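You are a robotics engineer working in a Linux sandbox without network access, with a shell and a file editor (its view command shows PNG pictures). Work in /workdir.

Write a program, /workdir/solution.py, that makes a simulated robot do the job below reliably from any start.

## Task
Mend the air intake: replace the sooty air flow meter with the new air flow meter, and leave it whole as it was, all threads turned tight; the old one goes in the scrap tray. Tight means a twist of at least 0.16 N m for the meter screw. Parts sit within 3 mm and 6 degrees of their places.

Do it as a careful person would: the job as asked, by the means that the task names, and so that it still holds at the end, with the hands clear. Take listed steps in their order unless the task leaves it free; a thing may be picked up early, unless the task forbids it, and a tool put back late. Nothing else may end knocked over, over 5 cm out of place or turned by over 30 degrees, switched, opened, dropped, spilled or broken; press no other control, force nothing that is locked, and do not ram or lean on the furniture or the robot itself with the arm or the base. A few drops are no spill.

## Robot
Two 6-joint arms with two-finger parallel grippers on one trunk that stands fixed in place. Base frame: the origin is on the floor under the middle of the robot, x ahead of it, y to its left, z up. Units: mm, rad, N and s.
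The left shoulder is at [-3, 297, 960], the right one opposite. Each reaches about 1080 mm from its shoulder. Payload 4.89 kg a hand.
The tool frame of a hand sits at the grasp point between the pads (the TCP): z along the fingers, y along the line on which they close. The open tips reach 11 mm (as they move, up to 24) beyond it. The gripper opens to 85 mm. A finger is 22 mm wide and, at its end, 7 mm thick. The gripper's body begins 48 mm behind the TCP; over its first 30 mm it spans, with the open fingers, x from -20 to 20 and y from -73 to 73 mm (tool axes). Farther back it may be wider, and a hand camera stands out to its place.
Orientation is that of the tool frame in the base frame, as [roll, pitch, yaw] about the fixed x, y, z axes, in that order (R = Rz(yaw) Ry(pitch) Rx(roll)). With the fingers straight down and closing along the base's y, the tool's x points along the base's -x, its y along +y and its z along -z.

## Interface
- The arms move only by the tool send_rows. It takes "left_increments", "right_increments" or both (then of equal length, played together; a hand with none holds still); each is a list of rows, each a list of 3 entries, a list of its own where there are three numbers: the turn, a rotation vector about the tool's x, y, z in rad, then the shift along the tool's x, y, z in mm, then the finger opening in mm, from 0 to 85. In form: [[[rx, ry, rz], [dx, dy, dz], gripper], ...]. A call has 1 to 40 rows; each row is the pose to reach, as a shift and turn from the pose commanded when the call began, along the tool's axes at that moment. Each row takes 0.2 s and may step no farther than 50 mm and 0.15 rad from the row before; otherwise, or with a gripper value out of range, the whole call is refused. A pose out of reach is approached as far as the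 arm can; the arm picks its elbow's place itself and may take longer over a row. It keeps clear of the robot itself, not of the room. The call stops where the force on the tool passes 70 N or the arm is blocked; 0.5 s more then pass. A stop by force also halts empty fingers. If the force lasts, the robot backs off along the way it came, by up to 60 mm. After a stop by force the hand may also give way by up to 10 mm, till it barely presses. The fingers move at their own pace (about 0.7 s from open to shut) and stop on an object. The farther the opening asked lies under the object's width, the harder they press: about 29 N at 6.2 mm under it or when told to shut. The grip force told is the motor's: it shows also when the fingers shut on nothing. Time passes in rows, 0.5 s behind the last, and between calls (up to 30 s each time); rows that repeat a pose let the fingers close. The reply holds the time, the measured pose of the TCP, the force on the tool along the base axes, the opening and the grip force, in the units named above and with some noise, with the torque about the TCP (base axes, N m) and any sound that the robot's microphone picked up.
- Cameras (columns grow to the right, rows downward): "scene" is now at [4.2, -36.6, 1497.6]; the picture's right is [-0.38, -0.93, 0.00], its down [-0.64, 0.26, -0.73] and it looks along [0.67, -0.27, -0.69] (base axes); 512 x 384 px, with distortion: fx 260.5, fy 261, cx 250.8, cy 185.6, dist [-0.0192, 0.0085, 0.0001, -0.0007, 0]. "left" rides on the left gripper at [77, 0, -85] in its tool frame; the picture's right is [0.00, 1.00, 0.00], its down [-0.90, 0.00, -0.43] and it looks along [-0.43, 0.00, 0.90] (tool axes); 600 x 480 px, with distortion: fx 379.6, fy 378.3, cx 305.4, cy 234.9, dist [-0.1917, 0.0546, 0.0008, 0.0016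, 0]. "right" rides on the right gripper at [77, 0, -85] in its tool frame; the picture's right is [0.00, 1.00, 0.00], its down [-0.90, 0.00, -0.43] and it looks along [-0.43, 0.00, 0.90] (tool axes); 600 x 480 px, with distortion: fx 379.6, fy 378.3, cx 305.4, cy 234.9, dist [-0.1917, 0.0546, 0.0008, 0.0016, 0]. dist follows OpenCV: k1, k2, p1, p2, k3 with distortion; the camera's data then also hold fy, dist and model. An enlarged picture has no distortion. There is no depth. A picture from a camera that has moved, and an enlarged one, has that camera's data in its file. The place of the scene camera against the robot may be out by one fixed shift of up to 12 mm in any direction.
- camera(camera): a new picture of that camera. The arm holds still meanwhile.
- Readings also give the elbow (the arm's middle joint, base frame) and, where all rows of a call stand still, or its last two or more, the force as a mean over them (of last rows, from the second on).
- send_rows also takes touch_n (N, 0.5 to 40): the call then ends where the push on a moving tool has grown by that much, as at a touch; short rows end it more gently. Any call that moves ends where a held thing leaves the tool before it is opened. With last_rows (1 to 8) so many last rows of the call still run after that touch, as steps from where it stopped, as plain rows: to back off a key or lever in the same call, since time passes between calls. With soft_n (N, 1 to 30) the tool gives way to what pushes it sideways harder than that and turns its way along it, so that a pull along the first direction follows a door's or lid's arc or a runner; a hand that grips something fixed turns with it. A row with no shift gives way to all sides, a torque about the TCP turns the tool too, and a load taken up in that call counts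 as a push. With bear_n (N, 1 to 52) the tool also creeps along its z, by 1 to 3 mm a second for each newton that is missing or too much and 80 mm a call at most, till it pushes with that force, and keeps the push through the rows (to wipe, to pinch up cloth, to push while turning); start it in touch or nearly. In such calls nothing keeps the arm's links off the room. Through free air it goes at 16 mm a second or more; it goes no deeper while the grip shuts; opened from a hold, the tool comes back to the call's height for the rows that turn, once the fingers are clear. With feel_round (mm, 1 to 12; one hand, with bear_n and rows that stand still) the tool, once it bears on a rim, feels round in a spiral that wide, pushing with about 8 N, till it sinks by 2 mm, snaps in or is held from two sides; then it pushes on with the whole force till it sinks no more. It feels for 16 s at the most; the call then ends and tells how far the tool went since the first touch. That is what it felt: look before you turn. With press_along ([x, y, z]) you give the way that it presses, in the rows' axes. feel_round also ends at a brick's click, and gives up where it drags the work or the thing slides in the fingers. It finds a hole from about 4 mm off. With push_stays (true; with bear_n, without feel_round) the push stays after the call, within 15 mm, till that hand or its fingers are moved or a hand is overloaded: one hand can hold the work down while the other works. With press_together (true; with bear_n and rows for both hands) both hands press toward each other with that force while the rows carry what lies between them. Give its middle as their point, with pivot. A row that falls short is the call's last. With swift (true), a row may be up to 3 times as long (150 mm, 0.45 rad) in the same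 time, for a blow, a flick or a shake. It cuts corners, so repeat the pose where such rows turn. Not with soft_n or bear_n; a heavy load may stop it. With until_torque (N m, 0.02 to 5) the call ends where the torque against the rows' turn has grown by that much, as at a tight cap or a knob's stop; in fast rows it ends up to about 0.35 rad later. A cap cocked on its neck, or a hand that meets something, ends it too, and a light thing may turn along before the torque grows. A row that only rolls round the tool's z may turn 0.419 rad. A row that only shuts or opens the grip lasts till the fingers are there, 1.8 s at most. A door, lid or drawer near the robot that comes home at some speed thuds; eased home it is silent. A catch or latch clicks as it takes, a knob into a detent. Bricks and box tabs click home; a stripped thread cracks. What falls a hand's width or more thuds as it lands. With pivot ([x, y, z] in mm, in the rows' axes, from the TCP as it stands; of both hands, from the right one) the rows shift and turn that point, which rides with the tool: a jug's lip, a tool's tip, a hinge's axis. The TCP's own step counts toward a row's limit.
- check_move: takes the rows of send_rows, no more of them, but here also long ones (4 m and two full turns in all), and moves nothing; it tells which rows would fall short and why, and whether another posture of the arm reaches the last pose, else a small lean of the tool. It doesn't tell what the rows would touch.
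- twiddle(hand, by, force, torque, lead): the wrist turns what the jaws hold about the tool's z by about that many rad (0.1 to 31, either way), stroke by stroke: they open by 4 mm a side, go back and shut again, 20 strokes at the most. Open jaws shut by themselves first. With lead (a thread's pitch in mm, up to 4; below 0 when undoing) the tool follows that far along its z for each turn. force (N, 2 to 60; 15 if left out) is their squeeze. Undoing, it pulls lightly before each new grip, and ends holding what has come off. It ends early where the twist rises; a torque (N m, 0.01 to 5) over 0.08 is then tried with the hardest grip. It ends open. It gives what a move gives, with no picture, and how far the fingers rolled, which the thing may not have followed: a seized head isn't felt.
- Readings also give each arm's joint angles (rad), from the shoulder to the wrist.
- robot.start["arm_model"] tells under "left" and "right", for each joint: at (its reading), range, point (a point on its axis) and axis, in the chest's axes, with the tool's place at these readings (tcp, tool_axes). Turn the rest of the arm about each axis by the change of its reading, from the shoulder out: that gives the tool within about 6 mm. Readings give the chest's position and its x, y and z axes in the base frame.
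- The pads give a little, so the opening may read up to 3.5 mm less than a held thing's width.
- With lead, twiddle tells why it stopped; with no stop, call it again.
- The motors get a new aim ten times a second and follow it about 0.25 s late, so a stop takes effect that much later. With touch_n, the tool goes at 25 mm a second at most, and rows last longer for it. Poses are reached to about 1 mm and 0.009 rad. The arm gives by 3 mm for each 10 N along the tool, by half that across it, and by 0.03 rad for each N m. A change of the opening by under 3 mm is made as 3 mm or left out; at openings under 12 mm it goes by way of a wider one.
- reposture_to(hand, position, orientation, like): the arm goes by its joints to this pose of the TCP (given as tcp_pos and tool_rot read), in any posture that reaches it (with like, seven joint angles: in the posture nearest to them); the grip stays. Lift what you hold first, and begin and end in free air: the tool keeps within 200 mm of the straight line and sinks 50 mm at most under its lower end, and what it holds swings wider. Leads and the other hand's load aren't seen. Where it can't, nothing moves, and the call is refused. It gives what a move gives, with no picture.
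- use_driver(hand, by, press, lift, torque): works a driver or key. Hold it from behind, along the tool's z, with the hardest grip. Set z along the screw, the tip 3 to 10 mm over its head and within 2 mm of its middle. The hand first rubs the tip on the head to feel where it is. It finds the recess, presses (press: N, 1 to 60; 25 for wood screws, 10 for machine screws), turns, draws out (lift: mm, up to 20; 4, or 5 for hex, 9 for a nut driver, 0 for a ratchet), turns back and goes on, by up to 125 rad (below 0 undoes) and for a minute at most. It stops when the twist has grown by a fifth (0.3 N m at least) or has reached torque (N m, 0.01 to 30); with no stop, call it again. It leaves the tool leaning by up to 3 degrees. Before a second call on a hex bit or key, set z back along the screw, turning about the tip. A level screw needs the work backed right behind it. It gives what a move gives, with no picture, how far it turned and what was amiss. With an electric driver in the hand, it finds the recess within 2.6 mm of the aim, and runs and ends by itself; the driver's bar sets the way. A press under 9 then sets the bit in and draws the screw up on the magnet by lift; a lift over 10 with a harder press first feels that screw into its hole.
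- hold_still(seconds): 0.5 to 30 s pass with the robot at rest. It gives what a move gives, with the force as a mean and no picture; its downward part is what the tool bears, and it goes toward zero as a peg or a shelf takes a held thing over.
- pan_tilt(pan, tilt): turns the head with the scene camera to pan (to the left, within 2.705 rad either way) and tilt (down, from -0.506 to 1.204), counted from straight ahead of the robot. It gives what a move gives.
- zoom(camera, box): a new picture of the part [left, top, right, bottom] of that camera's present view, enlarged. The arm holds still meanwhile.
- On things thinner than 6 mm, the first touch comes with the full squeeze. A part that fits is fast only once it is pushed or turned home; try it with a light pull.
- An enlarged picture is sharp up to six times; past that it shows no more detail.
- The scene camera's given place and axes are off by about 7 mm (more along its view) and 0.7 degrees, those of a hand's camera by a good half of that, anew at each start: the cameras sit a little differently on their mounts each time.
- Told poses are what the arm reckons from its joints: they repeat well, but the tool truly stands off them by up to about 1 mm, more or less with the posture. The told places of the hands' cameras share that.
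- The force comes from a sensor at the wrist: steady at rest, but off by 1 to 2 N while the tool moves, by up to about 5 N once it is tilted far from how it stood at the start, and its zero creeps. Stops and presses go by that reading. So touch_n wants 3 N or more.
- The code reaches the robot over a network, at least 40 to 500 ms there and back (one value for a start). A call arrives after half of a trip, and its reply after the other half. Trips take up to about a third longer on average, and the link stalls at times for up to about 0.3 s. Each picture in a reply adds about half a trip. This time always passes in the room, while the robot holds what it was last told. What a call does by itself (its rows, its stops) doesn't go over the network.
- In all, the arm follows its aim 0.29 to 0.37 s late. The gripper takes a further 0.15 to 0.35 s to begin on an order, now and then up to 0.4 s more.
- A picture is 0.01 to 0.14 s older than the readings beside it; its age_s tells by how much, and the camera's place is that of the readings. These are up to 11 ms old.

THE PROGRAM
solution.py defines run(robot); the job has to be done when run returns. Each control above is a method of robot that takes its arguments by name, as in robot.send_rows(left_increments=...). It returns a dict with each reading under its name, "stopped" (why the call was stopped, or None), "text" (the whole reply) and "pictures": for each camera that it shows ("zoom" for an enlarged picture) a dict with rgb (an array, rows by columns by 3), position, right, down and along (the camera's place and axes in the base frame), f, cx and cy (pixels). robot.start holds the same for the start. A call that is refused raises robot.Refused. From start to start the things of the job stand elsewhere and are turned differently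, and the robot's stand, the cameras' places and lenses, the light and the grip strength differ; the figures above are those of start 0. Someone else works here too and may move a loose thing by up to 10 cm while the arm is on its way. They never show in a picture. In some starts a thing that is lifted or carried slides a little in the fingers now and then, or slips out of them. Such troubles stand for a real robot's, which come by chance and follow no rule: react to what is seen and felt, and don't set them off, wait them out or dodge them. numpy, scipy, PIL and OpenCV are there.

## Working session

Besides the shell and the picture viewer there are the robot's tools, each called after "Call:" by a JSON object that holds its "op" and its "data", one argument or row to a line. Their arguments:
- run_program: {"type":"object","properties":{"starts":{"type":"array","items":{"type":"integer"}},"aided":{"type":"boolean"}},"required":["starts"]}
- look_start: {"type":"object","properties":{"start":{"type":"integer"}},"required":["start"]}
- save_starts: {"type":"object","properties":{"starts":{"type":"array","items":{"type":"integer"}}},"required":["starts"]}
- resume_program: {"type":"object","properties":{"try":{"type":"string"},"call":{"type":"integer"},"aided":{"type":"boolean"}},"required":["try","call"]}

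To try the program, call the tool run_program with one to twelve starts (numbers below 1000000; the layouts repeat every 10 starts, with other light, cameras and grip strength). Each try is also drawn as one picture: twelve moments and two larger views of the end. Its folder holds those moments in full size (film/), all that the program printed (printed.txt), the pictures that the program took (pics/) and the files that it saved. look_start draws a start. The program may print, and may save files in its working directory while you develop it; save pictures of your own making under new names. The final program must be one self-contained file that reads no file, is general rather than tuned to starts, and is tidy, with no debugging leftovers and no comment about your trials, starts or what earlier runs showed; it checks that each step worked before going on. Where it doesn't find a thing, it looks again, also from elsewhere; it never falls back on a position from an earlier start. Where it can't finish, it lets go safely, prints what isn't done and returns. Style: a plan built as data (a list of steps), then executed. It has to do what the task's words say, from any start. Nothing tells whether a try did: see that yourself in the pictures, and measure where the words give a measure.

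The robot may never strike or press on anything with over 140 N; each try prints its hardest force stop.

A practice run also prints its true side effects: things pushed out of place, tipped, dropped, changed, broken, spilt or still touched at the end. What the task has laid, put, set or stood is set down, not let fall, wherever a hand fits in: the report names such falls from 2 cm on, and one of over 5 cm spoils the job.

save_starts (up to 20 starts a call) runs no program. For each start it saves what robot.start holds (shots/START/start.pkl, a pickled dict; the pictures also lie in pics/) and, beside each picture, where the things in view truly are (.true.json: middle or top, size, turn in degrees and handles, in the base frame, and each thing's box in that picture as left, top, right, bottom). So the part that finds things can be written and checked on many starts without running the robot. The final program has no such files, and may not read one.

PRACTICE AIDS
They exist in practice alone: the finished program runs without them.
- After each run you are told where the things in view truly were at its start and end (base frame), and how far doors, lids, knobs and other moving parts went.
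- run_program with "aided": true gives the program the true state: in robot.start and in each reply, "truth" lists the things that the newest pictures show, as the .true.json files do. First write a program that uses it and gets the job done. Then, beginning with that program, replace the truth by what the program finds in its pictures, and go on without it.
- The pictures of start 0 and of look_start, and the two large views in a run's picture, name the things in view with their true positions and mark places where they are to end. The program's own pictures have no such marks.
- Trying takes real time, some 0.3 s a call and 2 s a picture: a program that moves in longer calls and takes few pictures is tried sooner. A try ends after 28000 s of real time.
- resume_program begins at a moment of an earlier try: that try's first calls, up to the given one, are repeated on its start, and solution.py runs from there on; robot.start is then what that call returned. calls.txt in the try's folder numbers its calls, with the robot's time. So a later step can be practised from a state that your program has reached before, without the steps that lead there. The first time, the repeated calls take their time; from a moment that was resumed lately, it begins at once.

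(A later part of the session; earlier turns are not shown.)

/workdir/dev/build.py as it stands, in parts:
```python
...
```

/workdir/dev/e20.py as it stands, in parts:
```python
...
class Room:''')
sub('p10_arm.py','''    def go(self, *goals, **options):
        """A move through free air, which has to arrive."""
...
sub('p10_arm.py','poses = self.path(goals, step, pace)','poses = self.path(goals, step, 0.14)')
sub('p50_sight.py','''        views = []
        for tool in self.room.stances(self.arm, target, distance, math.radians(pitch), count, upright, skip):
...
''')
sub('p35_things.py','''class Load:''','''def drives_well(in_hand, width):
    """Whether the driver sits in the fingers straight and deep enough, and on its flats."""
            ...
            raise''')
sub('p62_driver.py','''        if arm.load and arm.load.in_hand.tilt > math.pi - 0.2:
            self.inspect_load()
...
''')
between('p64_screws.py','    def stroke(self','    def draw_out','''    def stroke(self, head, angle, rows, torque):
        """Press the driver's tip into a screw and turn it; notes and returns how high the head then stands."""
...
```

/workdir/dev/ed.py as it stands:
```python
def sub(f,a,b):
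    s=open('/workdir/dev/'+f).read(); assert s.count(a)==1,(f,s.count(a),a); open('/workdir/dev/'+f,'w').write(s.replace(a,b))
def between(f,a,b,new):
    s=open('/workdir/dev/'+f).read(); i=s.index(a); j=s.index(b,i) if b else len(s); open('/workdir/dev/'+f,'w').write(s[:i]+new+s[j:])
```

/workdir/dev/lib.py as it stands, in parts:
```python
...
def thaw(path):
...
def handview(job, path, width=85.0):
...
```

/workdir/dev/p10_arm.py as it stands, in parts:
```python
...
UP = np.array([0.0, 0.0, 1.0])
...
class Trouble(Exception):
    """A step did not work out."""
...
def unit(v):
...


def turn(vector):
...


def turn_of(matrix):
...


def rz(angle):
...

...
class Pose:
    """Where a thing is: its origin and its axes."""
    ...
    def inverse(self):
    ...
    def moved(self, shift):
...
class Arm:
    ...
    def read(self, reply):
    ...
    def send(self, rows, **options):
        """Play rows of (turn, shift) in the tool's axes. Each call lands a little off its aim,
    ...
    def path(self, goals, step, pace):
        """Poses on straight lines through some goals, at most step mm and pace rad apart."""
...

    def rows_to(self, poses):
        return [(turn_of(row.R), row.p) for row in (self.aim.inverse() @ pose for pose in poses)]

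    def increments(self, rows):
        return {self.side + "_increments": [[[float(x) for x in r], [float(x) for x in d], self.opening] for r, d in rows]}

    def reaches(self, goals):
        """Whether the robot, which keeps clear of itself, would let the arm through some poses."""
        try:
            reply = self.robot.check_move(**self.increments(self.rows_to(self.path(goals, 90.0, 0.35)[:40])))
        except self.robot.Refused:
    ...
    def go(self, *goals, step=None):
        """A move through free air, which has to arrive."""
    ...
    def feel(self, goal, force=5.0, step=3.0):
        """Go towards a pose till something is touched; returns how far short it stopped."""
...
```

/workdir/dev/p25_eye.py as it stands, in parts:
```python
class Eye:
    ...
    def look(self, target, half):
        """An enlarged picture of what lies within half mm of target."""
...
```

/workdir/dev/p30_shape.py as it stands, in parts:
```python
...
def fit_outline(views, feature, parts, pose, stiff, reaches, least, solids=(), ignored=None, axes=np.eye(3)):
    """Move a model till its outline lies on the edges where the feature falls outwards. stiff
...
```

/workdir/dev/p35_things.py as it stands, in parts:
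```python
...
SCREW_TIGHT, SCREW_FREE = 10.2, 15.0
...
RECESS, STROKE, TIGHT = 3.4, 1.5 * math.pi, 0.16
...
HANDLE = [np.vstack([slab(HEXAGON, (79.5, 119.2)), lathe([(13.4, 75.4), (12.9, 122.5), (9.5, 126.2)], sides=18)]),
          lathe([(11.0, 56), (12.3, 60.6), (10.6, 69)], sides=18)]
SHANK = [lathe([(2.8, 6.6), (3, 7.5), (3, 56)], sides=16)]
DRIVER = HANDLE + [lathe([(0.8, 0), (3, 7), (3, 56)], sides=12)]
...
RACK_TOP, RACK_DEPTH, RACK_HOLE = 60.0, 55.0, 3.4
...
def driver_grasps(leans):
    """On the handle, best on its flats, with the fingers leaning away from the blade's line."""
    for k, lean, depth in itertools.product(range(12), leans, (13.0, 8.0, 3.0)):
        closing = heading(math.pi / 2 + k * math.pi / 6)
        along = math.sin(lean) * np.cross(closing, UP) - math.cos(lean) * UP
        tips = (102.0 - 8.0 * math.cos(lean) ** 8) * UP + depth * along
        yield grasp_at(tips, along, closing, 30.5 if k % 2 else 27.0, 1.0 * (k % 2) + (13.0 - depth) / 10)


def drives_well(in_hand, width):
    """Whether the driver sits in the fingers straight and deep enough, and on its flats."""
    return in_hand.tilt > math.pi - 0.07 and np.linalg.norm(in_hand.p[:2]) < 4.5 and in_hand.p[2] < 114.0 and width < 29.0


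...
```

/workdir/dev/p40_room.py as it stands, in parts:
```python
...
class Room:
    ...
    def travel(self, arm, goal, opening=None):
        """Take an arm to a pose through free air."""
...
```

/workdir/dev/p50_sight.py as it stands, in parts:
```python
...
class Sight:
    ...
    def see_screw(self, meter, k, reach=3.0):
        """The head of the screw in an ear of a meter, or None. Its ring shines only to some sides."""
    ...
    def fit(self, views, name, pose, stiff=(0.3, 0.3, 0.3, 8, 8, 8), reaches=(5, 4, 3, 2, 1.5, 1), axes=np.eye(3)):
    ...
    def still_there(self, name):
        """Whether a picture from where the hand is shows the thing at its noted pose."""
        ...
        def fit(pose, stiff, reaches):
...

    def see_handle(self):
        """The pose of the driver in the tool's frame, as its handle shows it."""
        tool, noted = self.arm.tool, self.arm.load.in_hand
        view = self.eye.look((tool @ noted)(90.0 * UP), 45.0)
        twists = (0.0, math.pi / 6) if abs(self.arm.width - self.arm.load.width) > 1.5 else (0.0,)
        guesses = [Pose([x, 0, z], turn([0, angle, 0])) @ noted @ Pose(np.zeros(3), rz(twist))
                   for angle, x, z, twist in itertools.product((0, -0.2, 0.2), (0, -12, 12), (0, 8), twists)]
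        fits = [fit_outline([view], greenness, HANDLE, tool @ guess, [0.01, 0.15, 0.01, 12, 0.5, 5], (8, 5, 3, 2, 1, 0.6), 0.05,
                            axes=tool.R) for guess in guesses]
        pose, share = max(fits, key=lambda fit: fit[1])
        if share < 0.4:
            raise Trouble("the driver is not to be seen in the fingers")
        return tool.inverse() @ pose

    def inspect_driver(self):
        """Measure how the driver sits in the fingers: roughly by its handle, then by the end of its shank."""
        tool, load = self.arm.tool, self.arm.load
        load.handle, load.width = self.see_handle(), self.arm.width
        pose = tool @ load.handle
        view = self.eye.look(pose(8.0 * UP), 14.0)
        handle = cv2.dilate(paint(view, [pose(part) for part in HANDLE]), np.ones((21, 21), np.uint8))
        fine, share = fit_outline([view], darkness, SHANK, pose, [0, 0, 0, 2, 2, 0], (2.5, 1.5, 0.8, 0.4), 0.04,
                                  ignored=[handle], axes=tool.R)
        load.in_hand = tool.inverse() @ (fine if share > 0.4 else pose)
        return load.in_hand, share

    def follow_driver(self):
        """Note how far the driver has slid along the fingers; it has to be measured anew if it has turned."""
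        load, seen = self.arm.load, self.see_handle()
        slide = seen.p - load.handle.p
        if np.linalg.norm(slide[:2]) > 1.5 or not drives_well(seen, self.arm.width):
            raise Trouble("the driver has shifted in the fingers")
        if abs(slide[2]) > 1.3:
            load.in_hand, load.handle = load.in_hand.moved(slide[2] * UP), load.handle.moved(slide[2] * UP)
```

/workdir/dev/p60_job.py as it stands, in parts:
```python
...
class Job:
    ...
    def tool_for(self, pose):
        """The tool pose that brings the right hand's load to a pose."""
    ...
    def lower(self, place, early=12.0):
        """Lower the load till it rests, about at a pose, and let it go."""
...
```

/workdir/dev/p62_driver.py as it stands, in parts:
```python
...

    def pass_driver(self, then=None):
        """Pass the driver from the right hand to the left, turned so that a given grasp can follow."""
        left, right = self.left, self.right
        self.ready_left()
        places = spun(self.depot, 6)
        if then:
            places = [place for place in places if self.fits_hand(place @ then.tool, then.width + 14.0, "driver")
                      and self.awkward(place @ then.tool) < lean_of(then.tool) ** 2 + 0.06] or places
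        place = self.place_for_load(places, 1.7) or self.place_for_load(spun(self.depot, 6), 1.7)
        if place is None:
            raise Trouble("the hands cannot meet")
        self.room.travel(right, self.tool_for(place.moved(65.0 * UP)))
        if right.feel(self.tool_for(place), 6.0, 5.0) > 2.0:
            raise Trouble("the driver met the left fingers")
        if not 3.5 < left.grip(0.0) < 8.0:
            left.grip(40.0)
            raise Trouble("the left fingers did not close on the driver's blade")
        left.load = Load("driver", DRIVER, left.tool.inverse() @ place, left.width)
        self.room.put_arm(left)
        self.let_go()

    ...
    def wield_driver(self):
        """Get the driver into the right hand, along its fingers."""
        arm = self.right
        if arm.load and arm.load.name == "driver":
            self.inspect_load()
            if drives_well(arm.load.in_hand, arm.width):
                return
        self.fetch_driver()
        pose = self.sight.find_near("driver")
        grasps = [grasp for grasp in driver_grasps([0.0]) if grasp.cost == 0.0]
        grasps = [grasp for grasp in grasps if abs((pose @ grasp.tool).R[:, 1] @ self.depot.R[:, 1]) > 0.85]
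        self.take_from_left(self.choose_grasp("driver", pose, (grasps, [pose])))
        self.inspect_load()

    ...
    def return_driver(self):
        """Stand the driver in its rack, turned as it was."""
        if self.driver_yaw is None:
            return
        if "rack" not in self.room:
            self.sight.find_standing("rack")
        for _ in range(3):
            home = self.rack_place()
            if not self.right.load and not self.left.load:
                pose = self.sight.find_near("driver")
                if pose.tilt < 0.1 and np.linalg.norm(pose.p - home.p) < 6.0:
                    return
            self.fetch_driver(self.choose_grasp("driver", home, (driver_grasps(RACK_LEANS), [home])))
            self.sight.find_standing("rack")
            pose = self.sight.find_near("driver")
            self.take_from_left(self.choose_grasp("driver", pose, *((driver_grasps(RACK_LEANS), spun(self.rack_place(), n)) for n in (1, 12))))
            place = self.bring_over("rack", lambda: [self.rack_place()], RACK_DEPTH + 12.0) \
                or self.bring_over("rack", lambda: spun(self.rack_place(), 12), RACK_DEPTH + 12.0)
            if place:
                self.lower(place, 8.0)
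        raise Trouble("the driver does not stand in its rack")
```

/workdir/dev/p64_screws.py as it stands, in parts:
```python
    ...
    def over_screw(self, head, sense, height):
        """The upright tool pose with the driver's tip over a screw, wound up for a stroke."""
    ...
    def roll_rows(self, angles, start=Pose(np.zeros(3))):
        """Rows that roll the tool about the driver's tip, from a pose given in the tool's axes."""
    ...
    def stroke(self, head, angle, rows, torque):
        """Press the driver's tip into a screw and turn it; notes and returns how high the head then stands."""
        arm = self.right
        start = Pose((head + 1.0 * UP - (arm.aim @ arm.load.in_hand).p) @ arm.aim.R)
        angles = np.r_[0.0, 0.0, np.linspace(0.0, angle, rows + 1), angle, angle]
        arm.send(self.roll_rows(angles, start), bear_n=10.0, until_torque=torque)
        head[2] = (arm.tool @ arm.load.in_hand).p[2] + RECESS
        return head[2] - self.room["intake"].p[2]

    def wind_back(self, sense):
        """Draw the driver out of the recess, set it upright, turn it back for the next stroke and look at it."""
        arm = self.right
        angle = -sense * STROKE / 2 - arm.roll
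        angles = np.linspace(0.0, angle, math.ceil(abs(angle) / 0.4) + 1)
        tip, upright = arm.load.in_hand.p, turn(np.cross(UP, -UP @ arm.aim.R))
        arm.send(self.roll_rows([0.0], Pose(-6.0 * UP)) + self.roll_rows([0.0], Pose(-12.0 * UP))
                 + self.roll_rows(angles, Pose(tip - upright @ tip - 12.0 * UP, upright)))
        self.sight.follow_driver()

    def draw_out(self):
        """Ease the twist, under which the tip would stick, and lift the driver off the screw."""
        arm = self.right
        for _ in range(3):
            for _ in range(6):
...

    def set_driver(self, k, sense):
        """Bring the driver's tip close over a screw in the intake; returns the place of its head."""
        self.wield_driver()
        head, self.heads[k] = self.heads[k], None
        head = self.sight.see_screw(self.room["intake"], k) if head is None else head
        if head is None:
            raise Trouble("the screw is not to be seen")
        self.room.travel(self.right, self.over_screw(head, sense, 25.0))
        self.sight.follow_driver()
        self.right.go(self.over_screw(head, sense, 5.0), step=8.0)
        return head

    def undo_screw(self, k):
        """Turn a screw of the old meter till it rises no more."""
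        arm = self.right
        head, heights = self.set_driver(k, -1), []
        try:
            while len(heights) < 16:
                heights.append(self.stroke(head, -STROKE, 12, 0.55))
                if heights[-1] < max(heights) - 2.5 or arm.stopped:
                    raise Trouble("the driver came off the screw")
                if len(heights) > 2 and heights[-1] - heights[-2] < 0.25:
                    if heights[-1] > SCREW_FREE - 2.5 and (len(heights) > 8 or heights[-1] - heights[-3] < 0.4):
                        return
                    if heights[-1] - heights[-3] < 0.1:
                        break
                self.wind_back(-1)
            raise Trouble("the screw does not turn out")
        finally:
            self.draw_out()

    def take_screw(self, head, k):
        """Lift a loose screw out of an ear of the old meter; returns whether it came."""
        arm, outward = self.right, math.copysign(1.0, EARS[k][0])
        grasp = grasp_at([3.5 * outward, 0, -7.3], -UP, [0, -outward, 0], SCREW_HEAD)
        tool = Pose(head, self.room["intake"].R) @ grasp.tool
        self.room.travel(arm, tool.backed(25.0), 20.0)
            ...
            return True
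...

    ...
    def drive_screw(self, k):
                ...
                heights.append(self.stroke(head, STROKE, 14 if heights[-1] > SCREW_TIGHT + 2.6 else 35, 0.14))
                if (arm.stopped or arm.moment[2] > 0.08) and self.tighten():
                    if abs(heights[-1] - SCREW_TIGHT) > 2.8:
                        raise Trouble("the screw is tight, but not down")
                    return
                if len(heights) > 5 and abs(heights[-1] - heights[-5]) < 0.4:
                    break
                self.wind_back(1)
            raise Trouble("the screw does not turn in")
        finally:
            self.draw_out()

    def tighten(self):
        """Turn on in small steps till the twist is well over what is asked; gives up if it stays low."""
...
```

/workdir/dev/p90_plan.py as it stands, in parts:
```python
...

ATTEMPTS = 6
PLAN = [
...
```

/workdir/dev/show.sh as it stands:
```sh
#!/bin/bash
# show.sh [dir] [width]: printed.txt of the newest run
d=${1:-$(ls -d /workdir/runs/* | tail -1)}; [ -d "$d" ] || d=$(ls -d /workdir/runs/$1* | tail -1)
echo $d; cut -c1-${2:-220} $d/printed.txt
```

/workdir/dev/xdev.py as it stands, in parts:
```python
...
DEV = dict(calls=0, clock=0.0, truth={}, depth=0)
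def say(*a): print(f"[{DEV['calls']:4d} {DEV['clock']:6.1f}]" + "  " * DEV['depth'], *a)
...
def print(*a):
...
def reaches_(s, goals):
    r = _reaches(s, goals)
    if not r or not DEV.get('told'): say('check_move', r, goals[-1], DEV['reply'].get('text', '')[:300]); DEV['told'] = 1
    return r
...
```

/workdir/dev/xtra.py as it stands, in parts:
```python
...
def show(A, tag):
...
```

```bash
cd /workdir/dev; cat > e21.py <<'EOF'
from ed import *
between('p10_arm.py','    def rows_to','    def increments','''    def rows_to(self, poses):
        """Rows through some poses; their turns run on past half a turn without a jump."""
        rows, last = [], np.zeros(3)
        for row in (self.aim.inverse() @ pose for pose in poses):
            short = turn_of(row.R)
            last = short - 2 * math.pi * unit(short) if np.linalg.norm(short - last) > math.pi else short
            rows.append((last, row.p))
        return rows

''')
between('p50_sight.py','    def see_handle','    def inspect_driver','''    def see_handle(self):
        """The pose of the driver in the tool's frame, as its handle shows it. Depth is seen poorly,
        so it is taken to have slid only along itself, unless the picture clearly shows otherwise."""
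        tool, load = self.arm.tool, self.arm.load
        middle = Pose(HANDLE_MIDDLE * UP)
        noted, parts = tool @ load.handle @ middle, [middle.inverse()(part) for part in HANDLE]
        across = unit(np.cross(tool.R[:, 1], noted.R[:, 2]))
        axes = np.column_stack([across, tool.R[:, 1], np.cross(across, tool.R[:, 1])])
        view = self.eye.look(noted(-10.0 * UP), 48.0)

        def best(shifts, leans, twists, stiff):
            guesses = [Pose(noted.p + axes @ [x, 0, z], turn(lean * axes[:, 1]) @ noted.R @ rz(twist))
                       for x, z, lean, twist in itertools.product(shifts, (0, -5, -11), leans, twists)]
            return max((fit_outline([view], greenness, parts, guess, stiff, (6, 4, 3, 2, 1, 0.6), 0.05, axes=axes)
                        for guess in guesses), key=lambda fit: fit[1])

        twists = (0.0, math.pi / 6) if abs(self.arm.width - load.width) > 1.5 else (0.0,)
        slid = best([0.0], [0.0], [0.0], [0.01, 0.02, 0.01, 0, 0.5, 6])
        shifted = best((0, -10, 10), (0, -0.2, 0.2), twists, [0.01, 0.15, 0.01, 6, 0.5, 6])
        pose, share = shifted if shifted[1] > slid[1] + 0.15 else slid
        if share < 0.35:
            raise Trouble("the driver is not to be seen in the fingers")
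        return tool.inverse() @ pose @ middle.inverse()

''')
between('p50_sight.py','    def follow_driver',None,'''    def follow_driver(self):
        """Note how the driver has slid in the fingers; returns whether only along itself."""
        load, seen = self.arm.load, self.see_handle()
        slide = (load.handle.inverse() @ seen).p
        if np.linalg.norm(slide[:2]) > 2.2 or seen.R[:, 2] @ load.handle.R[:, 2] < math.cos(0.06):
            load.in_hand, load.handle, load.width = seen, seen, self.arm.width
            return False
        if abs(slide[2]) > 1.0:
            load.in_hand, load.handle = load.in_hand @ Pose(slide[2] * UP), load.handle @ Pose(slide[2] * UP)
        return True
''')
sub('p35_things.py','np.linalg.norm(in_hand.p[:2]) < 4.5 and in_hand.p[2] < 114.0','np.linalg.norm(in_hand.p[:2]) < 4.5 and in_hand.p[2] < 116.0')
sub('p35_things.py','SHANK = [','HANDLE_MIDDLE = 100.0\nSHANK = [')
sub('p35_things.py','(102.0 - 8.0 * math.cos(lean) ** 8) * UP','(HANDLE_MIDDLE + 2.0 - 14.0 * math.cos(lean) ** 8) * UP')
sub('p62_driver.py','''            if drives_well(arm.load.in_hand, arm.width):
''','''            if drives_well(arm.load.in_hand, arm.width) and arm.load.in_hand.p[2] < 110.0:
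''')
sub('p62_driver.py','''        if right.feel(self.tool_for(place), 6.0, 5.0) > 2.0:''','''        self.follow_load(place.moved(65.0 * UP))
        if right.feel(self.tool_for(place), 6.0, 5.0) > 2.0:''')
sub('p62_driver.py','''            if place:
                self.lower(place, 8.0)
''','''            if place:
                self.follow_load(place.moved((RACK_DEPTH + 16.0) * UP))
                self.lower(place, 14.0)
''')
sub('p62_driver.py','''RACK_DEPTH + 12.0) \\''','''RACK_DEPTH + 24.0) \\''')
sub('p62_driver.py','''12), RACK_DEPTH + 12.0)''','''12), RACK_DEPTH + 24.0)''')
sub('p62_driver.py','''    def pass_driver(self''','''    def follow_load(self, place):
        """Bring the driver to a pose close by, however it has slid in the fingers on the way."""
        self.sight.follow_driver()
        self.room.travel(self.right, self.tool_for(place))

    def pass_driver(self''')
sub('p62_driver.py','follow_load(self, place)','align_driver(self, place)')
s=open('/workdir/dev/p62_driver.py').read().replace('follow_load','align_driver'); open('/workdir/dev/p62_driver.py','w').write(s)
sub('p64_screws.py','''upright)))
        self.sight.follow_driver()
''','''upright)))
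        self.check_driver()

    def check_driver(self):
        if not (self.sight.follow_driver() and drives_well(self.right.load.in_hand, self.right.width)):
            raise Trouble("the driver has shifted in the fingers")
''')
between('p64_screws.py','    def set_driver','    def take_screw','''    def set_driver(self, k, sense):
        """Bring the driver's tip close over a screw in the intake; returns the place of its head."""
        if self.heads[k] is None:
            self.heads[k] = self.sight.see_screw(self.room["intake"], k)
        if self.heads[k] is None:
            raise Trouble("the screw is not to be seen")
        self.wield_driver()
        self.room.travel(self.right, self.over_screw(self.heads[k], sense, 25.0))
        self.check_driver()
        return self.heads[k]

    def undo_screw(self, k):
        """Turn a screw of the old meter till it rises no more."""
        arm = self.right
        head, heights = self.set_driver(k, -1), []
        try:
            while len(heights) < 16:
                heights.append(self.stroke(head, -STROKE, 12, 0.55))
                if heights[-1] < max(heights + [SCREW_TIGHT]) - 2.5 or arm.stopped:
                    break
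                if len(heights) > 2 and heights[-1] - heights[-2] < 0.25:
                    if heights[-1] > SCREW_FREE - 2.5 and (len(heights) > 8 or heights[-1] - heights[-3] < 0.4):
                        return
                    if len(heights) > 3 and heights[-1] - heights[-4] < 0.3:
                        break
                self.wind_back(-1)
            self.heads[k] = None
            raise Trouble("the driver does not turn the screw out")
        finally:
            self.draw_out()

''')
sub('p64_screws.py','''        start = Pose((head + 1.0 * UP - (arm.aim @ arm.load.in_hand).p) @ arm.aim.R)
        angles = np.r_[0.0, 0.0, np.linspace(0.0, angle, rows + 1), angle, angle]
        arm.send(self.roll_rows(angles, start), bear_n=10.0, until_torque=torque)
''','''        shift = (head + 1.0 * UP - (arm.aim @ arm.load.in_hand).p) @ arm.aim.R
        if np.linalg.norm(shift) > 10.0:
            arm.go(arm.aim @ Pose(shift - 5.0 * UP), step=8.0)
            return self.stroke(head, angle, rows, torque)
        angles = np.r_[0.0, 0.0, np.linspace(0.0, angle, rows + 1), angle, angle]
        arm.send(self.roll_rows(angles, Pose(shift)), bear_n=10.0, until_torque=torque)
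''')
sub('p64_screws.py','''                if (arm.stopped or arm.moment[2] > 0.08) and self.tighten():
                    if abs(heights[-1] - SCREW_TIGHT) > 2.8:
                        raise Trouble("the screw is tight, but not down")
                    return
                if len(heights) > 5 and abs(heights[-1] - heights[-5]) < 0.4:
                    break
                self.wind_back(1)
            raise Trouble("the screw does not turn in")
''','''                if heights[-1] < min(heights[-2], SCREW_FREE) - 3.5:
                    break
                if (arm.stopped or arm.moment[2] > 0.08) and self.tighten():
                    if heights[-1] < SCREW_TIGHT + 2.8:
                        return
                    break
                if len(heights) > 5 and abs(heights[-1] - heights[-5]) < 0.4:
                    break
                self.wind_back(1)
            self.heads[k] = None
            raise Trouble("the driver does not turn the screw down")
''')
sub('p64_screws.py','''                head = self.sight.see_screw(self.room["intake"], k)
                if head is None:
                    break
''','''                head = self.heads[k] = self.sight.see_screw(self.room["intake"], k)
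                if head is None:
                    break
''')
sub('p90_plan.py','ATTEMPTS = 6','ATTEMPTS = 10')
sub('xdev.py',"    if not r or not DEV.get('told'): say('check_move', r, goals[-1], DEV['reply'].get('text', '')[:300]); DEV['told'] = 1","    if not r: say('check_move', r, goals[-1], DEV['reply'].get('text', '')[:300])")
EOF
python3 e21.py; python3 build.py dev from=032_start58:7 att=10
```

```text
resume 032_start58 at call 67
2376 lines
```

Call:
{"op": "resume_program", "data": {
  "try": "032_start58",
  "call": 67,
  "aided": true
}}

```text
start 58: the program ran to its end; ended at 1287 s after 466 calls; force stops 0; side effects: none; picture: runs/036_start58/film.png
truly, at the start (base frame, mm): new air flow meter middle [627.0, 10.0, 776.0], turned 152.0 degrees; meter screw middle [799.0, -248.0, 837.0], turned -45.0 degrees; sooty air flow meter middle [816.0, -265.0, 822.0], turned -45.0 degrees; scrap tray top [1005.0, -469.0, 744.0], turned -43.0 degrees; meter stand middle [655.0, -33.0, 765.0], turned -50.0 degrees
truly, at the end (base frame, mm): new air flow meter middle [816.0, -265.0, 822.0], turned -45.0 degrees; meter screw middle [799.0, -248.0, 838.0], turned -136.0 degrees; meter screw middle [822.0, -294.0, 838.0], turned 70.0 degrees; sooty air flow meter middle [1005.0, -468.0, 758.0], turned 60.0 degrees; scrap tray top [1005.0, -469.0, 744.0], turned -43.0 degrees
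)  
[ 517 1254.7] still_stands [rack] -> True  
[ 518 1254.7] see_handle [] -> P([ 26.59   0.27 105.41] y-118.9 t163.0)  
[ 521 1265.1]      stop: stopped in row 32 (right hand): the force on the tool changed by as much as was asked; the commanded pose now lies on the row's line, as far along as the tool g
[ 521 1265.1] feel [P([1004.74 -250.44  845.4 ] y-159.8 t165.0), 5.00, 2.50] -> 7.41 r p=[1005.4 -249.9  852.8] f=[1.1 0.  0.9] m=[0.   0.07 0.01] w=26.9 q5=-0.33 
[ 522 1266.8]   grip [41.30] -> 41.70 r p=[1005.4 -249.9  852.8] f=[0.8 0.1 0. ] m=[-0.03  0.09  0.01] w=41.7 q5=-0.33 
[ 523 1268.8] let_go [] -> None  
[ 529 1277.2] find_near [driver] -> P([1008.21 -249.11  744.92] y-38.7 t0.4)  
[ 529 1277.2]      shares [0.83]
[ 529 1277.2] ==== 16 take the hands clear
[ 533 1286.5] end
.................................................................................................................................................................................................................................................................................................................................................................................................................................................................................................................................................................................................................................................................................................................................................................................................................................................................................................................................................................................................................................................................................................................................................................................................................................................................................................................................................................................................................................................................................................................................................................................................................................................................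...................................................................................................
```

```bash
cd /workdir; cat > dev/brief.sh <<'EOF'
#!/bin/bash
/workdir/dev/show.sh "$1" 260 | grep -v "shares\|feel \|grip \|stop:\|let_go\|still_there.*True\|place_for_load\|choose_grasp\|\.\.\.\.\." | sed -e 's/stroke \[\[[^]]*\], //' -e 's/see_screw \[P([^)]*), /see_screw /' | cut -c1-${2:-150}
EOF
chmod +x dev/brief.sh; dev/brief.sh ""
```

```text
/workdir/runs/036_start58
[  67  167.2] ==== 7 undo the first screw
[  74  179.5] find_near [driver] -> P([524.9  166.42 804.93] y-4.1 t0.2)  
[  79  189.2] take [driver, G(w27.0 z[ 0. -0. -1.] y[0. 1. 0.])] -> None  
[  84  197.8]   see_handle [] -> P([ 0.11  0.19 98.24] y179.8 t179.8)  
[  85  197.8] inspect_driver [] -> [P([ 0.12  0.47 98.24] y179.8 t179.8), 0.97]  
[  88  204.7] see_handle [] -> P([ 1.29  0.04 98.14] y179.7 t179.2)  
[  90  212.5]   -4.71, 12, 0.55] -> 11.46 r p=[ 799.2 -247.7  941. ] f=[-1.6 -0.6 10.5] m=[ 0.    0.16 -0.01] w=26.9 q5=-2.36 
[  90  212.5] -4.71, 12, 0.55] -> 11.46 r p=[ 799.2 -247.7  941. ] f=[-1.6 -0.6 10.5] m=[ 0.    0.16 -0.01] w=26.9 q5=-2.36 
[  92  216.8] see_handle [] -> P([ 1.02 -0.07 98.36] y179.7 t179.3)  
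[  93  222.4] -4.71, 12, 0.55] -> 12.16 r p=[ 799.1 -248.1  941.7] f=[-1.2  0.  10.3] m=[-0.03  0.07  0.01] w=26.9 q5=-2.36 
[  95  226.7] see_handle [] -> P([ 2.15 -0.09 99.7 ] y179.7 t177.6)  
[  96  232.3] -4.71, 12, 0.55] -> 11.20 r p=[ 799.3 -247.9  942.2] f=[-0.9  0.  10.4] m=[-0.03  0.23  0.  ] w=26.9 q5=-2.36 
[  98  236.3] see_handle [] -> P([ 0.85  0.52 97.97] y179.6 t179.4)  
[  99  241.9] -4.71, 12, 0.55] -> 13.53 r p=[ 799.  -247.3  942.8] f=[-2.1 -1.   8.7] m=[-0.13  0.13 -0.01] w=26.9 q5=-2.35 
[ 101  246.1] see_handle [] -> P([  2.09   0.18 100.18] y179.7 t177.7)  
[ 102  251.7] -4.71, 12, 0.55] -> 11.72 r p=[ 799.2 -248.4  943.2] f=[-1.1 -0.6  8.7] m=[ 0.07  0.14 -0.01] w=26.9 q5=-2.36 
undo the first screw: the driver does not turn the screw out
[ 104  257.2] recover [] -> None  
[ 110  274.8] see_screw 0] -> [ 798.89 -248.08  848.24]  
[ 113  280.1]   see_handle [] -> P([ 0.72  0.01 98.15] y179.6 t179.4)  
[ 114  280.1] inspect_driver [] -> [P([ 0.46  0.03 98.15] y179.6 t179.4), 0.99]  
[ 117  288.2] see_handle [] -> P([ 1.7   0.05 98.37] y179.5 t179.0)  
[ 119  295.5]   -4.71, 12, 0.55] -> 14.46 r p=[ 798.7 -248.   943.9] f=[-1.4 -0.4  8.3] m=[-0.01  0.1   0.  ] w=26.9 q5=-2.36 
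[ 119  295.5] -4.71, 12, 0.55] -> 14.46 r p=[ 798.7 -248.   943.9] f=[-1.4 -0.4  8.3] m=[-0.01  0.1   0.  ] w=26.9 q5=-2.36 
[ 121  299.6] see_handle [] -> P([ 1.32  0.25 98.31] y179.4 t179.2)  
[ 122  305.2] -4.71, 12, 0.55] -> 15.06 r p=[ 798.7 -247.6  944.5] f=[-1.7  0.  10.2] m=[-0.05  0.21  0.  ] w=26.9 q5=-2.35 
[ 124  309.4] see_handle [] -> P([ 1.07  0.27 98.3 ] y179.4 t179.2)  
[ 125  315.0] -4.71, 12, 0.55] -> 15.66 r p=[ 798.7 -247.8  945.1] f=[-1.   0.3  8.9] m=[-0.05  0.21 -0.01] w=26.9 q5=-2.35 
[ 127  319.1] see_handle [] -> P([  2.58   0.02 100.11] y179.6 t177.2)  
[ 128  324.7] -4.71, 12, 0.55] -> 13.68 r p=[ 798.7 -247.7  945.1] f=[-0.7  0.4  8.3] m=[-0.08  0.19  0.01] w=26.9 q5=-2.36 
[ 129  327.7] ==== 8 undo the second screw
[ 132  332.3]   see_handle [] -> P([  2.02   0.04 100.16] y179.5 t177.4)  
[ 133  332.3] inspect_driver [] -> [P([  0.28   0.11 100.16] y179.5 t177.4), 0.61]  
[ 135  340.7]    SOUND: heard: thud, thud, thud
undo the second screw: the driver slipped out of the fingers
[ 136  343.2] recover [] -> None  
[ 148  360.4] find_loose [driver] -> P([ 587.06 -105.08  754.8 ] y-101.2 t90.8)  cpu 2.4
[ 153  376.7] take [driver, G(w30.5 z[-0.87  0.5  -0.  ] y[-0.5  -0.87  0.  ])] -> None  
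[ 157  385.3]   see_handle [] -> P([101.81   0.46  13.97] y-90.8 t89.4)  
[ 163  397.4] pass_driver [None] -> None  
[ 170  409.7] find_near [driver] -> P([524.98 168.13 804.96] y-113.0 t0.7)  
[ 175  421.3] take [driver, G(w27.0 z[-0.  0. -1.] y[-0.87 -0.5   0.  ])] -> None  
[ 180  429.9]   see_handle [] -> P([ 1.22  0.12 98.51] y-60.1 t179.3)  
[ 181  429.9] inspect_driver [] -> [P([ 1.4   0.23 98.51] y-60.1 t179.3), 0.94]  
[ 184  437.9] see_handle [] -> P([ 2.85 -0.13 98.97] y-60.3 t178.4)  
[ 186  445.2]   -4.71, 12, 0.55] -> 11.09 r p=[ 821.9 -293.2  940.9] f=[-1.8 -2.3 10.8] m=[-0.18  0.18  0.  ] w=26.9 q5=-2.36 
[ 186  445.2] -4.71, 12, 0.55] -> 11.09 r p=[ 821.9 -293.2  940.9] f=[-1.8 -2.3 10.8] m=[-0.18  0.18  0.  ] w=26.9 q5=-2.36 
[ 188  449.2] see_handle [] -> P([ 1.8   0.34 98.36] y-60.3 t179.0)  
[ 189  454.9] -4.71, 12, 0.55] -> 11.49 r p=[ 821.7 -293.2  941.3] f=[-0.7 -1.9  7. ] m=[-0.16  0.12 -0.02] w=26.9 q5=-2.36 
[ 191  458.9] see_handle [] -> P([ 1.67  0.27 98.1 ] y-60.3 t179.1)  
[ 192  464.5] -4.71, 12, 0.55] -> 12.09 r p=[ 821.8 -293.4  941.9] f=[-1.3 -0.8 10. ] m=[-0.13  0.18  0.01] w=26.9 q5=-2.35 
[ 194  468.5] see_handle [] -> P([ 2.06  0.33 98.7 ] y-60.3 t178.8)  
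[ 195  474.3] -4.71, 12, 0.55] -> 12.60 r p=[ 821.7 -292.9  942.4] f=[-1.  -0.6  9.9] m=[-0.16  0.16 -0.01] w=26.9 q5=-2.36 
[ 197  478.3] see_handle [] -> P([ 1.63  0.21 98.52] y-60.4 t179.0)  
[ 198  483.9] -4.71, 12, 0.55] -> 13.39 r p=[ 821.6 -293.3  943.2] f=[ 0.  -0.6  8.2] m=[-0.22  0.04 -0.01] w=26.9 q5=-2.36 
[ 200  488.0] see_handle [] -> P([ 1.43  0.43 97.95] y-60.4 t179.1)  
[ 201  493.6] -4.71, 12, 0.55] -> 14.10 r p=[ 821.4 -293.1  943.9] f=[ 0.  -0.4  8.6] m=[-0.11  0.2   0.01] w=26.9 q5=-2.35 
[ 203  497.9] see_handle [] -> P([ 3.01 -0.64 99.89] y-60.3 t177.0)  
[ 204  503.5] -4.71, 12, 0.55] -> 13.22 r p=[ 821.  -293.   944.4] f=[ 0.5 -0.4  8.8] m=[-0.13 -0.07  0.  ] w=26.9 q5=-2.35 
[ 205  506.6] ==== 9 move the first screw to the new meter
[ 208  512.3]   see_handle [] -> P([ 1.62  0.01 98.09] y-60.3 t179.1)  
[ 214  524.4] pass_driver [None] -> None  
[ 220  535.2] find_near [new meter] -> P([627.77 -56.38 789.7 ] y120.2 t0.0)  
[ 226  545.6] see_screw 0] -> [ 799.08 -247.63  850.57]  
[ 231  560.1] take_screw [[ 799.08 -247.63  850.57], 0] -> True  
[ 237  574.7] insert_screw [P([627.77 -56.38 789.7 ] y120.2 t0.0), 0] -> None  
[ 246  587.6] see_screw 0] -> [635.7  -79.95 805.61]  
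[ 246  587.6] ==== 10 move the second screw to the new meter
[ 253  599.8] find_near [new meter] -> P([627.61 -56.51 789.7 ] y120.2 t0.0)  
[ 259  610.2] see_screw 1] -> [ 822.12 -293.95  850.02]  
[ 266  628.2] take_screw [[ 822.12 -293.95  850.02], 1] -> False  
[ 273  640.8] find_near [driver] -> P([524.67 166.64 804.95] y-63.2 t0.1)  
[ 278  650.1] take [driver, G(w27.0 z[ 0.  0. -1.] y[-0.87  0.5   0.  ])] -> None  
[ 283  658.6]   see_handle [] -> P([ 0.9   0.01 98.38] y-120.3 t179.5)  
[ 284  658.6] inspect_driver [] -> [P([ 1.43  0.24 98.38] y-120.3 t179.5), 0.98]  
[ 287  666.6] see_handle [] -> P([ 1.03  0.51 98.38] y-120.4 t179.4)  
[ 289  673.8]   -4.71, 12, 0.55] -> 15.64 r p=[ 821.5 -292.9  945.3] f=[ 0.  -1.2  9.8] m=[-0.21  0.04  0.02] w=27.3 q5=-2.35 
[ 289  673.8] -4.71, 12, 0.55] -> 15.64 r p=[ 821.5 -292.9  945.3] f=[ 0.  -1.2  9.8] m=[-0.21  0.04  0.02] w=27.3 q5=-2.35 
[ 291  677.9] see_handle [] -> P([ 1.12  0.   98.17] y-120.4 t179.4)  
[ 292  683.5] -4.71, 12, 0.55] -> 15.73 r p=[ 821.4 -292.8  945.4] f=[-0.3 -0.2  7.9] m=[-0.03 -0.08  0.01] w=27.3 q5=-2.36 
[ 294  687.6] see_handle [] -> P([  2.52  -0.17 100.22] y-120.3 t176.8)  
[ 295  693.2] -4.71, 12, 0.55] -> 13.77 r p=[ 821.7 -293.2  945.3] f=[ 1.2 -1.3  9.2] m=[-0.15  0.04  0.  ] w=26.9 q5=-2.35 
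[ 299  701.9]   see_handle [] -> P([ 0.71 -0.48 97.71] y-120.4 t179.6)  
[ 305  714.0] pass_driver [None] -> None  
[ 311  724.8] find_near [new meter] -> P([627.53 -56.37 789.7 ] y120.1 t0.0)  
[ 317  735.5] see_screw 1] -> [ 822.29 -293.75  850.57]  
[ 322  747.1] take_screw [[ 822.29 -293.75  850.57], 1] -> True  
[ 328  763.2] insert_screw [P([627.53 -56.37 789.7 ] y120.1 t0.0), 1] -> None  
[ 340  779.0] see_screw 1] -> [625.22 -29.99 806.82]  
[ 340  779.0] ==== 11 lay the old meter in the scrap tray
[ 343  784.5]   find_standing [tray] -> P([1005.37 -469.24  739.7 ] y137.0 t0.0)  
[ 344  784.5] tray_holds_meter [] -> False  
[ 348  795.3] take [old meter, G(w28.0 z[ 0.    0.5  -0.87] y[-1.  0.  0.])] -> None  
[ 349  799.1]      SOUND: heard: pop
[ 352  805.0] still_stands [tray] -> True  
[ 358  819.3]   find_standing [tray] -> P([1005.34 -469.7   739.7 ] y137.1 t0.0)  
[ 359  819.3] tray_holds_meter [] -> True  
[ 359  819.3] ==== 12 push the new meter home
[ 365  831.9] find_near [new meter] -> P([627.67 -56.5  789.7 ] y120.0 t0.0)  
[ 370  845.1] take [new meter, G(w40.0 z[-0.  0. -1.] y[0. 1. 0.])] -> None  
[ 375  864.5]      SOUND: heard: snap
[ 384  879.5] see_screw 0] -> [ 798.85 -247.95  850.6 ]  
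[ 390  888.9] see_screw 1] -> [ 822.21 -293.94  850.25]  
[ 390  888.9] ==== 13 drive the first screw tight
[ 397  902.5] find_near [driver] -> P([524.8  167.27 804.1 ] y-3.8 t0.1)  
[ 402  914.4] take [driver, G(w27.0 z[ 0. -0. -1.] y[0. 1. 0.])] -> None  
[ 407  923.0]   see_handle [] -> P([ 0.69  0.19 98.08] y179.7 t179.4)  
[ 408  923.0] inspect_driver [] -> [P([ 0.51  0.6  98.08] y179.7 t179.4), 0.97]  
[ 411  931.1] see_handle [] -> P([  1.22   0.2  100.37] y179.6 t177.7)  
[ 413  939.2]   4.71, 14, 0.14] -> 12.83 r p=[ 798.7 -247.8  944.5] f=[-1.3 -0.1  8.4] m=[-0.02  0.09  0.01] w=27.3 q5=2.35 
[ 413  939.2] 4.71, 14, 0.14] -> 12.83 r p=[ 798.7 -247.8  944.5] f=[-1.3 -0.1  8.4] m=[-0.02  0.09  0.01] w=27.3 q5=2.35 
[ 415  943.2] see_handle [] -> P([ 2.04  0.24 99.96] y179.5 t177.4)  
[ 416  948.9] 4.71, 14, 0.14] -> 12.33 r p=[ 798.2 -248.1  944. ] f=[0.5 0.7 9.1] m=[0.09 0.01 0.02] w=27.3 q5=2.36 
[ 418  953.0] see_handle [] -> P([  2.18  -0.12 100.  ] y179.6 t177.2)  
[ 419  963.0] 4.71, 35, 0.14] -> 11.82 r p=[ 798.8 -247.2  943.5] f=[-2.   0.1 11.1] m=[-0.1   0.1   0.01] w=27.3 q5=2.36 
[ 421  967.0] see_handle [] -> P([  2.58   0.37 100.53] y179.6 t176.9)  
[ 422  976.9] 4.71, 35, 0.14] -> 11.12 r p=[ 798.7 -248.3  942.8] f=[-2.2  0.8 10.4] m=[-0.06  0.16 -0.01] w=27.3 q5=2.35 
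[ 424  981.0] see_handle [] -> P([ 2.16 -0.35 98.86] y179.5 t177.0)  
[ 425  991.0] 4.71, 35, 0.14] -> 12.13 r p=[ 798.5 -247.9  942.3] f=[-1.9  0.5  9.6] m=[-0.12  0.12  0.01] w=26.9 q5=2.36 
[ 427  995.2] see_handle [] -> P([  2.69  -0.14 100.39] y179.6 t176.9)  
[ 428 1005.1] 4.71, 35, 0.14] -> 9.89 r p=[ 798.5 -247.5  941.6] f=[-1.7  0.1  8.1] m=[-0.03  0.11  0.01] w=26.9 q5=2.36 
[ 430 1009.2] see_handle [] -> P([  2.59  -0.   100.19] y179.5 t176.8)  
[ 431 1019.1] 4.71, 35, 0.14] -> 9.40 r p=[ 798.5 -247.4  941.1] f=[-1.4  0.   9.6] m=[-0.04  0.12  0.01] w=26.9 q5=2.35 
[ 433 1023.1] see_handle [] -> P([  2.71  -0.13 100.22] y179.5 t176.8)  
[ 434 1032.7] 4.71, 35, 0.14] -> 8.79 r p=[ 798.6 -247.8  940.5] f=[0.3 0.  0.8] m=[-0.05 -0.01  0.02] w=26.9 q5=2.32 
[ 441 1045.8] tighten [] -> True r p=[ 798.5 -247.9  940.4] f=[-0.9 -0.3  7.8] m=[-0.12  0.12  0.28] w=26.9 q5=2.53 
[ 443 1050.5] ==== 14 drive the second screw tight
[ 446 1055.2]   see_handle [] -> P([ 2.02  0.53 99.55] y179.9 t177.5)  
[ 447 1055.2] inspect_driver [] -> [P([ 0.66  0.52 99.55] y179.9 t177.5), 0.92]  
[ 450 1064.8] see_handle [] -> P([  2.6    0.36 100.01] y179.7 t177.2)  
[ 452 1072.2]   4.71, 14, 0.14] -> 13.65 r p=[ 822.3 -294.1  944.5] f=[-1.   0.7  8.6] m=[-0.11  0.12  0.  ] w=26.9 q5=2.35 
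[ 452 1072.2] 4.71, 14, 0.14] -> 13.65 r p=[ 822.3 -294.1  944.5] f=[-1.   0.7  8.6] m=[-0.11  0.12  0.  ] w=26.9 q5=2.35 
[ 454 1076.4] see_handle [] -> P([ 1.79  0.13 99.38] y179.8 t177.6)  
[ 455 1082.0] 4.71, 14, 0.14] -> 13.15 r p=[ 822.1 -293.7  944. ] f=[-1.5  0.6  8.1] m=[-0.09  0.06 -0.02] w=26.9 q5=2.36 
[ 457 1086.2] see_handle [] -> P([ 2.31 -0.02 99.99] y179.7 t177.4)  
[ 458 1092.0] 4.71, 14, 0.14] -> 12.45 r p=[ 822.2 -293.6  943.3] f=[-1.8  0.2  9.7] m=[-0.06  0.05  0.01] w=26.9 q5=2.36 
[ 460 1096.0] see_handle [] -> P([ 2.49 -0.12 99.64] y179.8 t177.2)  
[ 461 1105.9] 4.71, 35, 0.14] -> 11.95 r p=[ 821.6 -294.4  942.8] f=[-1.8  0.   9.6] m=[0.01 0.1  0.01] w=26.9 q5=2.35 
[ 463 1110.1] see_handle [] -> P([ 2.27  0.15 99.78] y179.8 t177.4)  
[ 464 1120.0] 4.71, 35, 0.14] -> 11.36 r p=[ 821.3 -293.2  942.2] f=[-0.5 -0.2  9.9] m=[-0.09  0.01  0.02] w=26.9 q5=2.37 
[ 466 1124.1] see_handle [] -> P([ 2.43 -0.09 99.81] y179.7 t177.3)  
[ 467 1134.0] 4.71, 35, 0.14] -> 10.65 r p=[ 822.5 -293.8  941.5] f=[-2.1 -0.1 10.6] m=[-0.05  0.17  0.  ] w=26.9 q5=2.35 
[ 469 1138.1] see_handle [] -> P([ 2.27  0.02 99.67] y179.8 t177.4)  
[ 470 1147.9] 4.71, 35, 0.14] -> 10.06 r p=[ 821.1 -293.7  940.9] f=[ 0.6 -0.3  8.3] m=[-0.02  0.14 -0.01] w=26.9 q5=2.36 
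[ 472 1151.9] see_handle [] -> P([  2.57   0.35 100.03] y179.7 t177.2)  
[ 473 1161.7] 4.71, 35, 0.14] -> 9.76 r p=[ 821.5 -293.4  940.6] f=[0.1 0.  8.9] m=[-0.06  0.08 -0.01] w=26.9 q5=2.35 
[ 475 1165.8] see_handle [] -> P([  2.82   0.46 100.13] y179.7 t177.1)  
[ 476 1170.1] 4.71, 35, 0.14] -> 9.46 r p=[ 822.7 -293.5  940.3] f=[-0.6  0.6  0.9] m=[-0.1  -0.08  0.01] w=26.9 q5=-1.39 
[ 485 1186.9] tighten [] -> True r p=[ 823.1 -293.4  940.2] f=[-2.  -0.3 10.3] m=[-0.02  0.08  0.29] w=26.9 q5=-1.12 
[ 487 1191.6] ==== 15 stand the driver in its rack
[ 490 1197.9]   see_handle [] -> P([  3.02  -0.3  100.08] y179.7 t177.0)  
[ 496 1210.1] pass_driver [G(w27.0 z[ 0.13  0.22 -0.97] y[-0.87  0.5   0.  ])] -> None  
[ 500 1215.7] find_standing [rack] -> P([1007.41 -249.46  739.7 ] y-39.9 t0.0)  
[ 507 1230.1] find_near [driver] -> P([525.1  166.14 806.29] y58.3 t1.7)  
[ 512 1243.3] take [driver, G(w27.0 z[ 0.13  0.22 -0.97] y[-0.87  0.5   0.  ])] -> None  
[ 517 1254.7] still_stands [rack] -> True  
[ 518 1254.7] see_handle [] -> P([ 26.59   0.27 105.41] y-118.9 t163.0)  
[ 529 1277.2] find_near [driver] -> P([1008.21 -249.11  744.92] y-38.7 t0.4)  
[ 529 1277.2] ==== 16 take the hands clear
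[ 533 1286.5] end
```

```bash
cd /workdir/dev; cat > t31.py <<'EOF'
from lib import *
import os
job=thaw('036_start58/state8.pkl')
middle=Pose(100*UP); parts=[middle.inverse()(p) for p in HANDLE]
for run,z0 in (('036_start58',98.6),('035_start58',104.6)):
  out=[]
  for f in sorted(glob.glob(f'/workdir/runs/{run}/pics/*_zoom.png')):
    d=json.load(open(f.replace('.png','.json')))
    if not 560<d['f']<700 or abs(d['cx']-319)>25: continue
    v=handview(job,f.replace('/workdir/runs/',''),27.0)
    tool=Pose(v.told_p,v.told_R)@job.sight.eye.in_tool.inverse()
    if tool.tilt<3.1: continue
    noted=tool@Pose([0,0,z0],turn([0,math.pi,0]))@middle
    row=[]
    for stiff in ([0.01,0.02,0.01,0,0.5,6],[0,0,0,0,0.5,6],[0,0,0,2,0.5,6]):
        p,s=max((fit_outline([v],greenness,parts,noted.moved(z*tool.R[:,2]),stiff,(6,4,3,2,1,0.6),0.05,axes=tool.R) for z in (0,5,11)),key=lambda f:f[1])
        q=tool.inverse()@p@middle.inverse()
        row.append(f'{q.p[0]:5.1f} {q.p[2]:6.1f} {s:.2f}')
    if s>0.3: print(run,os.path.basename(f)[:3],' | '.join(row))
EOF
python3 t31.py
```

```text
036_start58 143   0.7   98.2 0.83 |  -0.0   98.2 0.70 |  -0.3   98.4 0.77
036_start58 345   0.7   97.9 0.75 |  -0.0   97.8 0.74 |  -0.0   97.8 0.74
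036_start58 467   0.4   98.0 0.66 |   0.0   98.0 0.62 |  -0.8   98.6 0.70
036_start58 470   0.4   98.0 0.69 |   0.0   98.0 0.64 |  -1.0   98.8 0.67
036_start58 473   0.5   98.0 0.66 |   0.0   97.9 0.59 |  -0.0   98.0 0.63
036_start58 476   0.5   97.9 0.51 |  -0.0   97.9 0.48 |  -0.3   98.2 0.60
036_start58 483   0.6   97.9 0.56 |  -0.0   97.9 0.51 |  -1.1  100.0 0.53
036_start58 486   0.5   97.9 0.51 |  -0.0   97.9 0.54 |  -0.3   98.1 0.63
036_start58 500   0.1   97.9 0.54 |  -0.0   97.9 0.52 |  -1.6  101.0 0.67
036_start58 504   0.5   97.8 0.55 |   0.0   97.8 0.53 |  -2.0  102.0 0.63
036_start58 508   0.5   97.9 0.50 |  -0.0   97.8 0.49 |  -0.3   98.1 0.50
036_start58 511   0.5   97.8 0.54 |   0.0   97.9 0.58 |  -1.9  101.5 0.62
036_start58 514   0.5   97.8 0.53 |   0.0   97.8 0.49 |  -2.6  103.3 0.54
036_start58 518   0.7   97.8 0.50 |   0.0   97.8 0.46 |  -1.8  101.2 0.60
036_start58 521   0.5   97.8 0.53 |  -0.0   97.8 0.49 |  -1.3  100.0 0.52
036_start58 524   0.8   97.8 0.54 |  -0.0   97.7 0.52 |  -1.7  101.1 0.55
036_start58 527   0.8   97.8 0.54 |  -0.0   97.7 0.52 |  -0.1   97.8 0.51
036_start58 531   0.8   97.8 0.52 |  -0.0   97.7 0.49 |  -1.4  100.7 0.56
035_start58 108   0.9  104.4 0.72 |  -0.0  104.3 0.76 |   0.6  103.8 0.72
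035_start58 113   1.1  104.2 0.88 |  -0.0  104.1 0.86 |  -0.1  104.2 0.84
035_start58 118   1.8  107.8 0.84 |  -0.0  107.6 0.70 |  -0.7  108.2 0.75
035_start58 124   1.5  107.9 0.87 |   0.0  107.8 0.74 |  -0.3  108.0 0.75
035_start58 159   1.7  107.8 0.84 |  -0.0  107.6 0.72 |  -0.7  108.1 0.75
035_start58 164   1.9  109.7 0.81 |  -0.0  109.5 0.65 |  -0.0  109.6 0.65
035_start58 167   1.9  109.7 0.80 |   0.0  109.6 0.65 |  -1.2  110.6 0.68
035_start58 171   2.2  115.9 0.76 |  -0.0  115.6 0.57 |  -0.1  115.7 0.57
035_start58 177   2.0  116.0 0.77 |  -0.0  115.7 0.58 |   0.0  115.7 0.56
035_start58 193   2.0  115.9 0.74 |  -0.0  115.7 0.61 |   0.2  115.5 0.58
035_start58 219   0.5  104.8 0.82 |  -0.0  104.7 0.80 |   0.4  104.4 0.77
035_start58 241   0.7  104.6 0.81 |  -0.0  104.6 0.80 |  -1.2  105.5 0.74
035_start58 245   0.9  104.6 0.80 |  -0.0  104.5 0.74 |  -1.4  105.6 0.75
035_start58 249   1.1  110.7 0.76 |  -0.0  110.6 0.68 |  -1.2  111.6 0.66
035_start58 254   0.8  110.8 0.76 |  -0.0  110.8 0.72 |  -0.8  111.5 0.63
035_start58 289   1.0  116.6 0.74 |  -0.0  116.5 0.68 |  -0.5  117.0 0.62
035_start58 293   0.8  116.7 0.74 |  -0.0  116.6 0.67 |  -0.3  116.9 0.68
035_start58 318   1.0  104.6 0.85 |  -0.0  104.5 0.82 |   0.4  104.2 0.82
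035_start58 337   1.2  112.5 0.75 |  -0.0  112.4 0.67 |  -0.7  113.0 0.63
```

```bash
cd /workdir/dev; cat > e22.py <<'EOF'
from ed import *
sub('p50_sight.py','''        pose, share = shifted if shifted[1] > slid[1] + 0.15 else slid
''','''        apart = abs((shifted[0].p - noted.p) @ across) > 4.0 or shifted[0].R[:, 2] @ noted.R[:, 2] < math.cos(0.08)
        pose, share = shifted if shifted[1] > slid[1] + 0.12 and (apart or slid[1] < 0.35) else slid
''')
sub('p50_sight.py','abs(slide[2]) > 1.0','abs(slide[2]) > 0.7')
sub('p50_sight.py','(2.5, 1.5, 0.8, 0.4), 0.04','(3.5, 2.5, 1.5, 0.8, 0.4), 0.04')
sub('p64_screws.py','''        shift = (head + 1.0 * UP - (arm.aim @ arm.load.in_hand).p) @ arm.aim.R
        if np.linalg.norm(shift) > 10.0:
            arm.go(arm.aim @ Pose(shift - 5.0 * UP), step=8.0)
            return self.stroke(head, angle, rows, torque)
''','''        shift = (head + 1.0 * UP - (arm.aim @ arm.load.in_hand).p) @ arm.aim.R
''')
sub('p64_screws.py','''        self.check_driver()
        return self.heads[k]
''','''        self.check_driver()
        self.right.go(self.over_screw(self.heads[k], sense, 5.0), step=8.0)
        return self.heads[k]
''')
EOF
python3 e22.py; python3 build.py dev att=10
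```

```text
2375 lines
```

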